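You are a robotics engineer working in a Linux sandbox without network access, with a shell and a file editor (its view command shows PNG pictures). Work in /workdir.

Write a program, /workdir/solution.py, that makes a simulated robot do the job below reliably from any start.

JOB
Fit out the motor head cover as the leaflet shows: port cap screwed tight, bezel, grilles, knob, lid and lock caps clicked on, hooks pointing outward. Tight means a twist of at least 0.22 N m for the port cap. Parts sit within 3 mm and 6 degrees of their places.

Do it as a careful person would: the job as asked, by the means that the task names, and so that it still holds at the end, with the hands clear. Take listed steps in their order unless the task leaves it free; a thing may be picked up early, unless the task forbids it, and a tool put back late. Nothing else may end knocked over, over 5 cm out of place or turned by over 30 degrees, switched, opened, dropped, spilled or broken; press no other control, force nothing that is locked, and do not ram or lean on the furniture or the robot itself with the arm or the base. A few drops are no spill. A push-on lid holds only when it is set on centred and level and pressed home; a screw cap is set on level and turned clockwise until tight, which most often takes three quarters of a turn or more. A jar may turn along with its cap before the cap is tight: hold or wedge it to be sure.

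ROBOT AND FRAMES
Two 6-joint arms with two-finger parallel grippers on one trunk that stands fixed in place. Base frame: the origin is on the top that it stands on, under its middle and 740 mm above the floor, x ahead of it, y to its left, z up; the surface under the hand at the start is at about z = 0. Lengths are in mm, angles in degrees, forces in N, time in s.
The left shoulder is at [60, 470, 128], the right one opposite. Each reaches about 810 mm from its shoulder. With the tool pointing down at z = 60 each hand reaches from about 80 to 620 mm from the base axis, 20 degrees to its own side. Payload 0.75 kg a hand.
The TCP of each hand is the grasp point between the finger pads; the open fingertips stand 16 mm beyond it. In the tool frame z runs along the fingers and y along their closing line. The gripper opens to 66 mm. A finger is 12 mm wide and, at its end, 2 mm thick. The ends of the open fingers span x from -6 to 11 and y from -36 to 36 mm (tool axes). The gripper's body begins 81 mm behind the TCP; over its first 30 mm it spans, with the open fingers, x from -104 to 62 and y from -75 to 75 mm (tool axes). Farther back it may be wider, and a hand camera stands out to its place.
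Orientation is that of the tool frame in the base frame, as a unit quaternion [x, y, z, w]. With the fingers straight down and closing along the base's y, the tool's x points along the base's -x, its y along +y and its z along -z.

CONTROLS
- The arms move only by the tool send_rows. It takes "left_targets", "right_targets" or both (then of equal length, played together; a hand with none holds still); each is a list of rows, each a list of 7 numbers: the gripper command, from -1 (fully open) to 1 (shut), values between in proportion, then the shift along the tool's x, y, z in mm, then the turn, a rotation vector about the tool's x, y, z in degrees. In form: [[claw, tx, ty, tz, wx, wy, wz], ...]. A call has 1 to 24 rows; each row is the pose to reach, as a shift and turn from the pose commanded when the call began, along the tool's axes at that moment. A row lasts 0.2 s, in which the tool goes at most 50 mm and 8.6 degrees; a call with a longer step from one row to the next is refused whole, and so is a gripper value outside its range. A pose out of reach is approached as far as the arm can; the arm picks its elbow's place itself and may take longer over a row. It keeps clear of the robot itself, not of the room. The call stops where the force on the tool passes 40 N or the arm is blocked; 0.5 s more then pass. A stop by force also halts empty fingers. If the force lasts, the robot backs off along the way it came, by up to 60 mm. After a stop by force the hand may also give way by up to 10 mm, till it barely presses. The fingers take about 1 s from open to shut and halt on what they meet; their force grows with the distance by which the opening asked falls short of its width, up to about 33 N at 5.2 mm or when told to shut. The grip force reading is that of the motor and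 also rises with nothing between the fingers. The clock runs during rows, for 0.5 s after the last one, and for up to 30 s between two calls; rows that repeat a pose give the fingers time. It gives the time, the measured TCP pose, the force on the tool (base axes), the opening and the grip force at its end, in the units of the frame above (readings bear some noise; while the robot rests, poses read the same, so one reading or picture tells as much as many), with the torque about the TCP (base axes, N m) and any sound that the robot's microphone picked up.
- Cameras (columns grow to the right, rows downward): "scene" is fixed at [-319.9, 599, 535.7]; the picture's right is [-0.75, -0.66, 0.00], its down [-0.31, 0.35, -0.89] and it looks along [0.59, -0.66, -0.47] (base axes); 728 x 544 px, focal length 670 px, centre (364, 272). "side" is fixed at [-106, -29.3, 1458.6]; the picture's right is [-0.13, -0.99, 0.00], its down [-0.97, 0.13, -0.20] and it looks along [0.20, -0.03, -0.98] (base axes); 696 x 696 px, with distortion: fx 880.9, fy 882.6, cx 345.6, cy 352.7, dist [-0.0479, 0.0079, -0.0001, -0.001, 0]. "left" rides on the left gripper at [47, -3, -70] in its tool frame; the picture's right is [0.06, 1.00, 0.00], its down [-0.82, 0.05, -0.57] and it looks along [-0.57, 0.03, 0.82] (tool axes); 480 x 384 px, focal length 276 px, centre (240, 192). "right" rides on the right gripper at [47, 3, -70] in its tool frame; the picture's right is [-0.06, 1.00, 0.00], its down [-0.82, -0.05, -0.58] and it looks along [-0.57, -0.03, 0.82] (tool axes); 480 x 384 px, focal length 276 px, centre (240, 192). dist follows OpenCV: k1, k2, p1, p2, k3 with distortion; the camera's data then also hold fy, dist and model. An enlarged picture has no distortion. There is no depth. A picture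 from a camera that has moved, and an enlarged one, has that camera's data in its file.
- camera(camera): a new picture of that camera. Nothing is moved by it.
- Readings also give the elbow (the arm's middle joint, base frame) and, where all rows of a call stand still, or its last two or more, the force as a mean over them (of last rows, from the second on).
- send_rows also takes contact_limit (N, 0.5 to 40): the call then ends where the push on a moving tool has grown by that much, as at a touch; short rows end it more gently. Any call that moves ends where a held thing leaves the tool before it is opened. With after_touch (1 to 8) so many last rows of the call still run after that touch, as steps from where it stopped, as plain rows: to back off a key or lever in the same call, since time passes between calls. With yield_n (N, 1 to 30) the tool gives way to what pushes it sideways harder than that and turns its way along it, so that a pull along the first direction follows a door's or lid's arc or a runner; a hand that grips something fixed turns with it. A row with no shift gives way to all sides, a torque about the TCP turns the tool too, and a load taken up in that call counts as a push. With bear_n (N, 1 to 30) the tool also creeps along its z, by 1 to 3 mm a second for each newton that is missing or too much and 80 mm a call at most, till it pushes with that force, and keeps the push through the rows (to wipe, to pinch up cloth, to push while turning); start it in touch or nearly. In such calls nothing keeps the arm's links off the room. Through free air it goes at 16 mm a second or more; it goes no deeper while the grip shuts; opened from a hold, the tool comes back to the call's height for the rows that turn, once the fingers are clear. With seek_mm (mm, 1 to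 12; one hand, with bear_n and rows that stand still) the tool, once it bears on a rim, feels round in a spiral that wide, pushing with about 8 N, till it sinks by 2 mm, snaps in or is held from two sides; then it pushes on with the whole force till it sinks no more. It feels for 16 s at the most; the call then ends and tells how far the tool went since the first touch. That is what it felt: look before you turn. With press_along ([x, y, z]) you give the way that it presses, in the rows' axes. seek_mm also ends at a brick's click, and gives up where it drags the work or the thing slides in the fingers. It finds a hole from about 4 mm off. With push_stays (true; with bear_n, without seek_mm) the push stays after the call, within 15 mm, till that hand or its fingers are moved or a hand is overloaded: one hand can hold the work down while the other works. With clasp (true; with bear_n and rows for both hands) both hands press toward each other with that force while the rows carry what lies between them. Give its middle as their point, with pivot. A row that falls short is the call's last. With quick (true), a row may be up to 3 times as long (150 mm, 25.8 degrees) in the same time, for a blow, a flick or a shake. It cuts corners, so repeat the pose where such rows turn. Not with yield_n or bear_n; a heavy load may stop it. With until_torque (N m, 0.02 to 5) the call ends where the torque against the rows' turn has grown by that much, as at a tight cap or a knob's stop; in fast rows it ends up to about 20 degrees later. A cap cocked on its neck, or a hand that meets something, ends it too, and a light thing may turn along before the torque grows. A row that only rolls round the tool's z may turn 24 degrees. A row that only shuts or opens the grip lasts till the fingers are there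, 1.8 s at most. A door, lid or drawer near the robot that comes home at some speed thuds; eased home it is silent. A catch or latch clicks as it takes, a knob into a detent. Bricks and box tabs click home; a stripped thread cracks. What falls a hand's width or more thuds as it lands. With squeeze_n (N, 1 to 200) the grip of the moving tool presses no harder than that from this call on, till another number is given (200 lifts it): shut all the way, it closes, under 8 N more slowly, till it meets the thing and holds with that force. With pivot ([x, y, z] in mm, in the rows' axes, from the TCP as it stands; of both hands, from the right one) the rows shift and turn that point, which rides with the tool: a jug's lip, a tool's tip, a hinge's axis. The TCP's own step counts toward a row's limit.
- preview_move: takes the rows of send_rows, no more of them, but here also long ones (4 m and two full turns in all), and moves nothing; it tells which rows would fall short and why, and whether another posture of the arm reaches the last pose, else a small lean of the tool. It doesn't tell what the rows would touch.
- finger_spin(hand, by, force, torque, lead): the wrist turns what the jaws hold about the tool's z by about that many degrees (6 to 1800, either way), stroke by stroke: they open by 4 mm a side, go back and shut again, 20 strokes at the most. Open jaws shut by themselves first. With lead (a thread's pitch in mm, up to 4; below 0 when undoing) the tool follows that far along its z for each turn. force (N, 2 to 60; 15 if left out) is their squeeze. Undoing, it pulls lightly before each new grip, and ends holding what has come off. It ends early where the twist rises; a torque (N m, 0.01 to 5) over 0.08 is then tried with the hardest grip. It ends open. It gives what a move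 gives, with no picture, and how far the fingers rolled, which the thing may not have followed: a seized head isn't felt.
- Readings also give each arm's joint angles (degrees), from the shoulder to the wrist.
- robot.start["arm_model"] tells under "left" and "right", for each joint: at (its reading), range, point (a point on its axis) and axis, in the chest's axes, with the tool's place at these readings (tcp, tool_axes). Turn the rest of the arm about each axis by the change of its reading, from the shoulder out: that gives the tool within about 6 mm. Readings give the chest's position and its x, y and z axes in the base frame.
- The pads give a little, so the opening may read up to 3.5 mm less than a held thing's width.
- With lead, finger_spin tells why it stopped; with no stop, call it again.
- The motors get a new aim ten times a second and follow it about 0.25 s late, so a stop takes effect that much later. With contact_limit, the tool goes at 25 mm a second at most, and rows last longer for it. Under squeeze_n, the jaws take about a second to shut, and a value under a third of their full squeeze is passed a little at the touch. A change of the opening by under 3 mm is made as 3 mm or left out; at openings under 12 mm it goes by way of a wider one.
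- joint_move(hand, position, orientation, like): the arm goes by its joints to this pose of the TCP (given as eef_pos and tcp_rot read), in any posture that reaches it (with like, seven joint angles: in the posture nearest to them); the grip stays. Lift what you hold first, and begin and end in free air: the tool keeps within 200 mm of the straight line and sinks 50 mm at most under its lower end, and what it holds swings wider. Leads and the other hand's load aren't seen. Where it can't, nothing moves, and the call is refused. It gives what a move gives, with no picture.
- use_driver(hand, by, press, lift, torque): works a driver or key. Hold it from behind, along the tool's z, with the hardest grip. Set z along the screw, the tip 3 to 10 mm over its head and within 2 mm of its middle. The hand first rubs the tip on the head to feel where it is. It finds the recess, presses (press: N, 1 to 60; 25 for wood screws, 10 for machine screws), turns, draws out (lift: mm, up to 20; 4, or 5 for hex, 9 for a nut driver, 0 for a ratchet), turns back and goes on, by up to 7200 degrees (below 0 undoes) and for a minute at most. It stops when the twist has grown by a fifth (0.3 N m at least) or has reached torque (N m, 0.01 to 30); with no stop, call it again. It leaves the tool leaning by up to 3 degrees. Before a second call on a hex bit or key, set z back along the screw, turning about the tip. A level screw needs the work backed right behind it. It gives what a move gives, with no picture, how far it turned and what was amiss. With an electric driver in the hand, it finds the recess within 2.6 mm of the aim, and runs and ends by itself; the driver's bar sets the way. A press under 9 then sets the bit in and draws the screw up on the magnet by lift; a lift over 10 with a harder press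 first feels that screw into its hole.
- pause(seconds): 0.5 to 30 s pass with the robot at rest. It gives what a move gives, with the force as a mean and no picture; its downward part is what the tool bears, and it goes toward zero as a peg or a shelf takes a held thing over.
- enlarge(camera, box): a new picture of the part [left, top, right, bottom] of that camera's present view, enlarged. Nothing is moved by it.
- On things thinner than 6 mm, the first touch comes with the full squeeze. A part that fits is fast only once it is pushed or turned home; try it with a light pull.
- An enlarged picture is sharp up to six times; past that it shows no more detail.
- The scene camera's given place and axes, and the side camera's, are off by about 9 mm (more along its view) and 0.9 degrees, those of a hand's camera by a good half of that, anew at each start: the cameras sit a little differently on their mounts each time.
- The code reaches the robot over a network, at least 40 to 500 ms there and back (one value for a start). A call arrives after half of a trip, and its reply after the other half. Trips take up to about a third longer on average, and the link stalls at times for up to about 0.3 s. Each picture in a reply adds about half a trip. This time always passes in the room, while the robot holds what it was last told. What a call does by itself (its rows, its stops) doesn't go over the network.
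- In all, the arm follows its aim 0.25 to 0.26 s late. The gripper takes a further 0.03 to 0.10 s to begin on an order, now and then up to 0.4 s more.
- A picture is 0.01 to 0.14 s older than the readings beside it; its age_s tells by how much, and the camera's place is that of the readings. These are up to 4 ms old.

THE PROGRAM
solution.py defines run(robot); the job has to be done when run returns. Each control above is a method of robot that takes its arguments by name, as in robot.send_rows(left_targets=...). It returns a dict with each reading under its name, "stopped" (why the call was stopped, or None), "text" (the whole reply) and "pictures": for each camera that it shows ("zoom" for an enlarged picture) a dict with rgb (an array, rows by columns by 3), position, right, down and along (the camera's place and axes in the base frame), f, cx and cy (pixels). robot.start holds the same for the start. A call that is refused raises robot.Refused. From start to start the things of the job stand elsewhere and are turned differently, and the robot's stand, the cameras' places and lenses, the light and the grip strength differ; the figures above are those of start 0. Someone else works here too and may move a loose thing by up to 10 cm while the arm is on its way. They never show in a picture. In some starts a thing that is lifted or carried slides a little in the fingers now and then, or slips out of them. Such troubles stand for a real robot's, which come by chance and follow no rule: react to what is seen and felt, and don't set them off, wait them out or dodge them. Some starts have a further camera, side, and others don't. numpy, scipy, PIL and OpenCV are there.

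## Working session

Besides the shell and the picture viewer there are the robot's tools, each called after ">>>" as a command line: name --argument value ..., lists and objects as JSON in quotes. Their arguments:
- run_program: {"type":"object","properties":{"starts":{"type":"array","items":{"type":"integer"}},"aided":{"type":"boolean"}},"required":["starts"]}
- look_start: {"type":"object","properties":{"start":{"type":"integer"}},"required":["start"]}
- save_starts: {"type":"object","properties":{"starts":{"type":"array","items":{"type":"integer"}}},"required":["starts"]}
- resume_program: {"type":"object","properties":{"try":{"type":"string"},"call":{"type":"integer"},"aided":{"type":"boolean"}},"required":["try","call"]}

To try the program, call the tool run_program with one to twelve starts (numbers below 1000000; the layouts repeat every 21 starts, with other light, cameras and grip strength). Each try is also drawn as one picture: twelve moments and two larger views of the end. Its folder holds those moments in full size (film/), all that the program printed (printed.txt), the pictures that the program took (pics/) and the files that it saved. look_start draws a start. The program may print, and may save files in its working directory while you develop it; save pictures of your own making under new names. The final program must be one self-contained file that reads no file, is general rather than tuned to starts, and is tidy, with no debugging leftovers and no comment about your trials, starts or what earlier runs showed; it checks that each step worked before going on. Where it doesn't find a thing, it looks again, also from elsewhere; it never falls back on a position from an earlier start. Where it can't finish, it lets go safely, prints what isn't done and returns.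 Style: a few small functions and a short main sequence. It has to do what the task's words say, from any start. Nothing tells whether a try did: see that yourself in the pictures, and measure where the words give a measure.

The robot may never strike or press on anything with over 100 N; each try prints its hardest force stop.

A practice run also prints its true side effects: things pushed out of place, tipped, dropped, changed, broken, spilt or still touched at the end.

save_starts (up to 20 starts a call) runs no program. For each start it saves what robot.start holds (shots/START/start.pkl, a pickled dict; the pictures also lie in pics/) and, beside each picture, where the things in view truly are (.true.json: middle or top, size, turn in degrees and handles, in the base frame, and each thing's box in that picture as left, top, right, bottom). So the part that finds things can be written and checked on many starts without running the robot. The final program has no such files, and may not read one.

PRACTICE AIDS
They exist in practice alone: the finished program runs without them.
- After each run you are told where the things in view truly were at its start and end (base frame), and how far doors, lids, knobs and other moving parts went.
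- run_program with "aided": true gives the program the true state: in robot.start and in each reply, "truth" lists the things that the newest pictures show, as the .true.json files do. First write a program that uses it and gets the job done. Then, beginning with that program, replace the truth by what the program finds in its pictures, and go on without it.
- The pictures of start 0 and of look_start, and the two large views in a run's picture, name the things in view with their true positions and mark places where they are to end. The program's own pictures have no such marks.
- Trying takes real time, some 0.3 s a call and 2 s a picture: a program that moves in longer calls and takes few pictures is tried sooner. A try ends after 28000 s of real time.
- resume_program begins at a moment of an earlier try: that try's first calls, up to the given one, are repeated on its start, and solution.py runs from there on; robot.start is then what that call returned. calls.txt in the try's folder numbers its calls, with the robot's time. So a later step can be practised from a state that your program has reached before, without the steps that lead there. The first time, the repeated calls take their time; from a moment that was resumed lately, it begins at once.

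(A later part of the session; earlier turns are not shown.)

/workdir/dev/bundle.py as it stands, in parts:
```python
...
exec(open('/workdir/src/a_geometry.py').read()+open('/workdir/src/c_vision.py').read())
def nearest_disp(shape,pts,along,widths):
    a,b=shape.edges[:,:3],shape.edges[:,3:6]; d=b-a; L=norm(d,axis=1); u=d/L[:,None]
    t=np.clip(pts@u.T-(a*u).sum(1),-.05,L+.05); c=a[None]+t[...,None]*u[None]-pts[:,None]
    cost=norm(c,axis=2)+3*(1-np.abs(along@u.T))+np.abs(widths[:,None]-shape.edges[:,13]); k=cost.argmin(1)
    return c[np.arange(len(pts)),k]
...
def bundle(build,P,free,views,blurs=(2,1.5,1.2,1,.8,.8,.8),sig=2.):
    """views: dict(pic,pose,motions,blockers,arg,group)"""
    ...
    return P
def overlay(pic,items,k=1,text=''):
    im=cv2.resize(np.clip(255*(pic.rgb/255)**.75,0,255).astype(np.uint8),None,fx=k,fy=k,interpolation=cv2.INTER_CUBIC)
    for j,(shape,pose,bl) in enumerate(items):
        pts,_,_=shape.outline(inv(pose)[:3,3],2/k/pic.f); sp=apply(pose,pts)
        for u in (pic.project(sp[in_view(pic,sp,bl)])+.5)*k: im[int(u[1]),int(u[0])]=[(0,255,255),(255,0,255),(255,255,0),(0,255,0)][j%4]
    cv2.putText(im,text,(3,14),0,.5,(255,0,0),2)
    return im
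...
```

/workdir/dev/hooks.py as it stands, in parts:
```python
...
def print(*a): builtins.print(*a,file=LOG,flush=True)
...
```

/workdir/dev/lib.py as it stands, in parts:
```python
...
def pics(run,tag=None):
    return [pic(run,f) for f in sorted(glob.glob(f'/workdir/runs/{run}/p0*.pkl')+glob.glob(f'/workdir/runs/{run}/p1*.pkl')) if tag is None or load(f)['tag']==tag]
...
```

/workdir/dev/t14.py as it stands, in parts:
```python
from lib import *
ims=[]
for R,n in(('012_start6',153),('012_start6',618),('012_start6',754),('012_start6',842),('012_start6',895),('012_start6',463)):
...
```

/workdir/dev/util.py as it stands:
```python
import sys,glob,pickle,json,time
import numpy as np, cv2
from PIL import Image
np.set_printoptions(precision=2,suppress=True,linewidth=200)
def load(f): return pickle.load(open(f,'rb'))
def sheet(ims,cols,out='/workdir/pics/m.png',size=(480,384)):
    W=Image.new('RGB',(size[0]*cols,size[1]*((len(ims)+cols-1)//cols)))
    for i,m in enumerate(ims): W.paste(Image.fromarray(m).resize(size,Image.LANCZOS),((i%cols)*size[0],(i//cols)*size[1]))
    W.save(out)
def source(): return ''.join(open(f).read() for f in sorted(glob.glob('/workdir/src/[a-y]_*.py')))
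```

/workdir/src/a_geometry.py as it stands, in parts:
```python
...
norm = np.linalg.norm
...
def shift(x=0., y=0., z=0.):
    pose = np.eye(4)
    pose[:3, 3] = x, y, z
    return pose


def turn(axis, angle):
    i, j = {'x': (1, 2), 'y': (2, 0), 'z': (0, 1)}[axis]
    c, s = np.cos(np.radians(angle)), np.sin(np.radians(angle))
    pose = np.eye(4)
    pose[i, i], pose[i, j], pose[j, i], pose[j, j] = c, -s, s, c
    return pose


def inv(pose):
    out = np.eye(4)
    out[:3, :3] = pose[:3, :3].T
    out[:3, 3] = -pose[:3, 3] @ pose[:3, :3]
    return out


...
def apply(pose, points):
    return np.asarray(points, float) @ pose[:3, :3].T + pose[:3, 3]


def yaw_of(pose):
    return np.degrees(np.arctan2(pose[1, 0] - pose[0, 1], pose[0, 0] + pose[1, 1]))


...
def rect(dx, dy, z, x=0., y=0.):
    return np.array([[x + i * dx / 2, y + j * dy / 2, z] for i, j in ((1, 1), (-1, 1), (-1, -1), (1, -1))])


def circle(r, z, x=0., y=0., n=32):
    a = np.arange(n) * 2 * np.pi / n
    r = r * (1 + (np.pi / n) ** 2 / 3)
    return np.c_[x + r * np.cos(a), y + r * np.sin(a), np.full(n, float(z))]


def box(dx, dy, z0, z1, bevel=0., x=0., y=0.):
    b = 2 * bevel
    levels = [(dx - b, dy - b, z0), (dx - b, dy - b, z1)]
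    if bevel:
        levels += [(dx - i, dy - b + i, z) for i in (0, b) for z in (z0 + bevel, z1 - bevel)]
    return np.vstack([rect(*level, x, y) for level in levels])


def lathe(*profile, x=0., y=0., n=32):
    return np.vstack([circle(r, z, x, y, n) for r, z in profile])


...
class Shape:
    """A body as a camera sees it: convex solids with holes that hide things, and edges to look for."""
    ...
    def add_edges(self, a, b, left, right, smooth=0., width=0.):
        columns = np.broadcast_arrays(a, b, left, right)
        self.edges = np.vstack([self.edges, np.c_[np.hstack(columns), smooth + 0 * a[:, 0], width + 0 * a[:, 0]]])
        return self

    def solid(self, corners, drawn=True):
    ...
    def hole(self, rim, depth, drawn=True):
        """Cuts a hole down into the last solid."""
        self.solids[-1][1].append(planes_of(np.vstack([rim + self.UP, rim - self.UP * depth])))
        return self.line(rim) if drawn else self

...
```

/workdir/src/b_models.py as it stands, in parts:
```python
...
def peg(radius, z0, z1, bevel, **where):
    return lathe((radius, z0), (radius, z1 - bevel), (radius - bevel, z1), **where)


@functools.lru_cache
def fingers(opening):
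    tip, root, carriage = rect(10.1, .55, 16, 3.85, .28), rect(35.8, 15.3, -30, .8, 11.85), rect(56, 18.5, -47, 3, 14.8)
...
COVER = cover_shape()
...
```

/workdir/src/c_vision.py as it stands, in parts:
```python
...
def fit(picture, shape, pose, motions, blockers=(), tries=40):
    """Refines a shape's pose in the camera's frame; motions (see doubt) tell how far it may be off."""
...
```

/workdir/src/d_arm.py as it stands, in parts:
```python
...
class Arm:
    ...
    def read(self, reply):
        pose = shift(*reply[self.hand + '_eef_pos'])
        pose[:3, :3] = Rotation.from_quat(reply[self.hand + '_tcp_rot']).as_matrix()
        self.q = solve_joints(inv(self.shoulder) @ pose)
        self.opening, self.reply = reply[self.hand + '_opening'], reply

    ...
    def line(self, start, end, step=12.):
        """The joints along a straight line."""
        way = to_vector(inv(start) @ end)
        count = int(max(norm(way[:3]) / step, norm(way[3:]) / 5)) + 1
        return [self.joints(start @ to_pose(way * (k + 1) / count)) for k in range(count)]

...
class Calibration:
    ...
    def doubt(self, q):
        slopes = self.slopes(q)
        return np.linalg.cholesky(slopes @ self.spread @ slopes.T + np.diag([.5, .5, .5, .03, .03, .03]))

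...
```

View /workdir/pics/m.png

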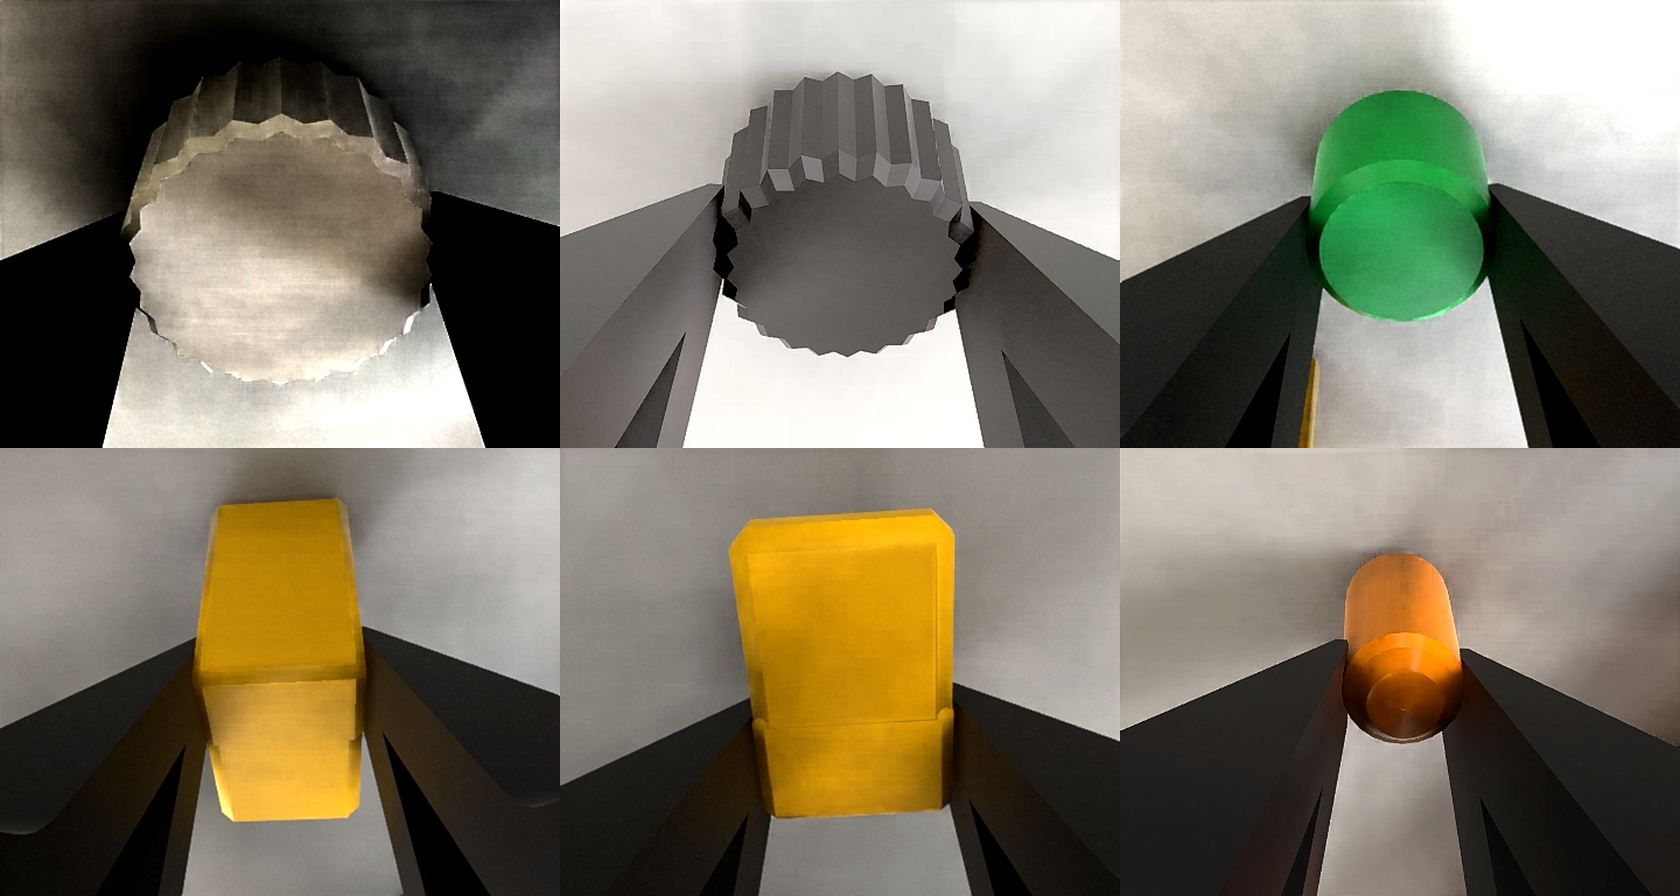

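```bash
cd /workdir && python3 - <<'EOF'
s=open('src/b_models.py').read()
s=s.replace('''@functools.lru_cache
def fingers''','''def fluted(radius, height, bevel, depth):
    """A chamfered cap with 24 ribs."""
    shape = Shape().solid(peg(radius - depth - .1, 0, height, bevel), False)
    rings = [circle(r, z, n=48) - circle(depth, 0, n=48) * (np.arange(48) % 2)[:, None]
             for r, z in ((radius, 0), (radius, height - bevel), (radius - bevel, height))]
    outward = np.cross(np.roll(rings[0], -1, 0) - rings[0], Shape.UP)
    for ring, facing in zip(rings, (outward, outward + Shape.UP * norm(outward[0]), Shape.UP)):
        shape.add_edges(ring, np.roll(ring, -1, 0), facing, facing)
    return shape


@functools.lru_cache
def fingers''')
open('src/b_models.py','w').write(s)
b=open('dev/bundle.py').read()
b=b[b.index('def nearest_disp'):b.index('def overlay')]
open('dev/bundle2.py','w').write('from lib import *\n'+b)
EOF
cd dev; cat > parts2.py <<'EOF'
from bundle2 import *
def switch(P,a=None):
    S=Shape().solid(box(28,20,0,P['h'],P['b']))
    for s in(1,-1): S.solid(apply(shift(s*P['rx'],0,P['rz'])@turn('y',-s*P['ra']),box(P['rl'],P['rw'],-P['rh'],0,P['rb'])))
    return S
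def lens(P,a=None): return Shape().solid(lathe((6,0),(6,P['h1']),(P['r2'],P['h2']),(P['r3'],P['h3']),(.05,24)))
def ctl(P,a=None): return Shape().solid(box(28,26,0,P['h'],P['b'])).solid(peg(P['r1'],P['h'],P['h1'],P['b1'],n=20)).solid(peg(P['r2'],P['h1'],P['h2'],P['b2'],n=20))
def outlet(P,a=None): return Shape().solid(box(36,36,0,P['h'],P['b'])).solid(peg(P['r'],P['h'],P['h2'],P['b2'])).line(circle(P['hr'],P['h2'],0,P['hy'],12)).line(circle(P['hr'],P['h2'],0,-P['hy'],12))
def cap(P,a=None): return Shape().solid(lathe((P['r'],0),(P['r'],P['h']-P['b']),(P['r']-P['b2'],P['h'])))
def flu(P,a=None): return fluted(P['r'],P['h'],P['b'],P['d'])
def seal(P,a=None): return Shape().solid(lathe((P['r'],0),(P['r'],P['h']))).hole(circle(P['ri'],P['h']),12).line(circle(P['ri']-.15,0))
def filt(P,a=None): return Shape().solid(box(P['dx'],P['dy'],0,P['h'],P['b'])).line(rect(P['ix'],P['iy'],P['h']))
def hook(P,a=None): return Shape().solid(box(22,P['w'],0,P['h'],P['b'])).solid(box(P['ax'],P['l']-P['y0'],P['z0'],P['h2'],P['b2'],0,-(P['l']+P['y0'])/2))
def grille(P,a=None):
    S=Shape().solid(box(P['dx'],P['dy'],0,P['h'],P['b']))
    for k in(-1.5,-.5,.5,1.5): S.line(rect(P['sw'],P['iy'],P['hs'],k*P['pitch']))
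    for s in(1,-1): S.add_edges(np.array([[s*P['ix']/2,-P['iy']/2,P['h']]]),np.array([[s*P['ix']/2,P['iy']/2,P['h']]]),S.UP,S.UP)
    return S.hole(rect(47,63,P['h']),3,False)
def bezel(P,a=None):
    S=Shape().solid(box(P['dx'],P['dy'],0,P['h'],P['b'],0,P['o'])); h=P['h']
    for y in(63,35): S.hole(rect(P['sx'],P['sy'],h,0,y),25)
    return S.hole(circle(P['r1'],h,0,11,20),25).hole(circle(P['r2'],h,0,-17,20),25).hole(circle(P['r3'],h,0,-55),25)
def handle(P,a=None):
    S=Shape().solid(box(P['bx'],P['by'],P['z0'],P['h'],P['b']))
    for s in(1,-1):
        S.solid(box(P['ux'],P['uy'],2,P['z0']+4,P['b2'],0,s*P['uc'])).solid(box(P['fx'],P['fy'],0,P['fh'],.3,0,s*(P['e']-P['fy']/2))).hole(circle(P['r'],P['fh'],0,s*80,20),12)
    return S
M={'switch':(switch,dict(h=20,b=1,rx=5,rz=26,ra=10,rl=11.2,rw=14.8,rb=1,rh=6),[],0),
'lens':(lens,dict(h1=20.5,r2=4.8,h2=22.6,r3=3,h3=23.6),[],0),'controller':(ctl,dict(h=16,b=1.1,r1=5,h1=21,r2=3,h2=32,b1=.6,b2=.6),[],0),
'outlet':(outlet,dict(h=16,b=1.2,r=16,h2=30,b2=1.2,hr=2.5,hy=9.5),[],0),'seal':(seal,dict(r=23,h=9,ri=17.3),['r'],None),
'filter':(filt,dict(dx=39.2,dy=55.2,h=20,b=.8,ix=33.5,iy=49.5),['dx'],None),'hook':(hook,dict(w=14,h=42,b=1.2,ax=22,l=26,y0=4,z0=35,h2=41.95,b2=1.5),['h'],0),
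'knob':(flu,dict(r=13,h=16,b=1.5,d=.9),['r'],22),'lid':(cap,dict(r=19.4,h=14,b=1.5,b2=1.5),['r'],21),'port cap':(flu,dict(r=22,h=22,b=1.5,d=1),['r'],None),
'grille':(grille,dict(dx=50,dy=66,h=24,b=.4,sw=7.3,pitch=10.5,ix=45.5,iy=61.5,hs=23.8),['dx'],None),'lock cap':(cap,dict(r=10,h=16,b=1.5,b2=1.5),['r'],8),
'bezel':(bezel,dict(dx=50,dy=162,h=21,b=.4,o=0,sx=28.8,sy=20.8,r1=6.4,r2=5.4,r3=16.4),[],0),
'handle':(handle,dict(bx=23.6,by=131.6,z0=42.3,h=60,b=3.6,ux=20,uy=14,uc=58.6,b2=1.5,fx=24,fy=28,fh=8,r=5.2,e=93),[],0)}
if __name__=='__main__':
  ALL=[p for R in('012_start6','012_start12') for p in pics(R) if p.tag!='survey']; ims=[]
  for k in sys.argv[2:]:
    b,P,fixed,z=M[k]; S=b(P); views=[]; last=None; n=0
    for p in ALL:
        n=n+1 if p.tag==last else 0; last=p.tag
        if not p.tag.endswith(k): continue
        if k=='seal' and p.tag[:4]!='pick' or p.tag[:4]=='hand' and n>2: continue
        W=min((T for nm,T,_ in p.things if nm==p.tag[5:]),key=lambda T:norm(T[:2,3]-(p.pose@inv(p.mount))[:2,3])).copy()
        bl=[p.fingers]+[(KN[nm].shape,inv(p.pose)@T,.5) for nm,T,ft in p.things if ft and nm!=p.tag[5:] and nm in('handle',)]+[(COVER,inv(p.pose),0)]
        yw=5 if b is flu else 1
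        if p.tag[:4]=='seat':
            if z is None or p.run!='012_start6' and k not in('switch','lens','outlet'): continue
            W[2,3]=55+z; mo=doubt([.5,.5,.3,.15,.15,yw])
        elif p.tag[:4]=='pick' or n==0: W=shift(*W[:2,3],-.7)@turn('z',yaw_of(W)); t=.15 if p.tag[:4]=='pick' else .5; mo=doubt([2,2,.8,t,t,yw+1])
        else: W=p.pose@prev; mo=doubt([1.5,1.5,1.5,1,1,1])
        f=fit(p,S,inv(p.pose)@W,mo,bl,150); prev=f.pose
        if f.count>40: views.append(dict(pic=p,pose=f.pose,motions=mo,blockers=bl,W=W,scale=max(1,p.f/500),most=300))
    print(k,len(views),end=' '); P=bundle(b,P,[x for x in P if x not in fixed],views,blurs=(3,2.5,2,2,1.5,1.5,1,1,.8,.8))
    print('    z',*['%s%.1f'%(v['pic'].tag[0],(v['pic'].pose@v['pose'])[2,3]-v['W'][2,3]) for v in views][:9])
    v=[v for v in views if v['pic'].tag[:4]=='hand' or k=='seal'][0]; ims.append(overlay(v['pic'],[(b(P),v['pose'],v['blockers'])],1))
  sheet(ims,4,sys.argv[1])
EOF
export OMP_NUM_THREADS=1; timeout 550 python3 parts2.py /tmp/m1.png switch lens controller outlet seal filter hook >/tmp/a 2>&1 & timeout 550 python3 parts2.py /tmp/m2.png knob lid 'port cap' grille 'lock cap' bezel handle > /tmp/b 2>&1; wait; cat /tmp/a /tmp/b | sed 's/([0-9.]*)//g' | tail -40; python3 -c "
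from PIL import Image
a,b=Image.open('/tmp/m1.png'),Image.open('/tmp/m2.png'); w=Image.new('RGB',(a.width,a.height*2)); w.paste(a); w.paste(b,(0,a.height)); w.save('/workdir/pics/m.png')"
```

```text
switch 28 h=21.95, b=1.19, rx=4.60, rz=26.39, ra=7.48, rl=11.63, rw=15.08, rb=1.18, rh=5.87 | score 0.50 rms 0.61
    z p0.7 p0.5 h0.6 h0.3 h1.2 s0.5 s0.6 p1.3 p0.7
lens 14 h1=21.70, r2=4.80, h2=22.60, r3=3.61, h3=24.71 | score 0.69 rms 0.43
    z p-0.2 p0.0 h1.7 h-1.6 h-0.8 s1.4 s1.5 p0.3 p0.5
controller 12 h=16.88, b=1.16, r1=5.00, h1=21.83, r2=2.98, h2=31.72, b1=0.84, b2=0.77 | score 0.62 rms 0.57
    z p1.5 p1.1 h0.7 h-0.6 h-0.2 s1.1 s1.0 p1.3 p0.3
outlet 14 h=17.11, b=1.20, r=15.98, h2=30.03, b2=1.21, hr=2.44, hy=9.48 | score 0.45 rms 0.52
    z p1.1 p0.8 h0.7 h0.0 h0.0 s1.0 s0.8 p1.3 p0.6
seal 4 h=6.71, ri=17.38 | score 0.76 rms 0.36
    z p0.0 p0.4 p0.7 p0.9
filter 20 dy=55.40, h=19.66, b=0.18, ix=33.63, iy=49.37 | score 0.61 rms 0.46
    z p-0.0 p0.3 h0.3 h-1.8 h0.2 p-0.6 p-0.6 h0.7 h-0.5
hook 24 w=13.96, b=1.23, ax=21.95, l=26.40, y0=3.91, z0=35.09, h2=41.98, b2=1.97 | score 0.52 rms 0.55
    z p-1.7 p-1.7 h-0.8 h0.2 h0.1 s-1.1 s-0.8 p-2.8 p-3.0
knob 12 h=15.88, b=1.46, d=0.83 | score 0.59 rms 0.47
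    z p0.6 p0.3 h0.7 h-0.1 h-0.0 s0.5 s0.6 p0.5 p0.1
lid 12 h=14.07, b=1.75, b2=1.42 | score 0.73 rms 0.42
    z p1.4 p0.8 h0.8 h-0.1 h-0.0 s1.6 s1.4 p1.4 p0.8
Traceback (most recent call last):
  File "/workdir/dev/parts2.py", line 44, in <module>
    W=min((T for nm,T,_ in p.things if nm==p.tag[5:]),key=lambda T:norm(T[:2,3]-(p.pose@inv(p.mount))[:2,3])).copy
      ~~~^^^^^^^^^^^^^^^^^^^^^^^^^^^^^^^^^^^^^^^^^^^^^^^^^^^^^^^^^^^^^^^^^^^^^^^^^^^^^^^^^^^^^^^^^^^^^^^^^^^^
ValueError: min iterable argument is emptyTraceback (most recent call last):
  File "<string>", line 3, in <module>
    a,b=Image.open('/tmp/m1.png'),Image.open('/tmp/m2.png'); w=Image.new('RGB',(a.width,a.height*2)); w.paste(a); w.paste(b,(0,a.height)); w.save('/workdir/pics/m.png')
                                  ~~~~~~~~~~^^^^^^^^^^^^^^^
    fp = builtins.open(filename, "rb")
FileNotFoundError: [Errno 2] No such file or directory: '/tmp/m2.png'
```

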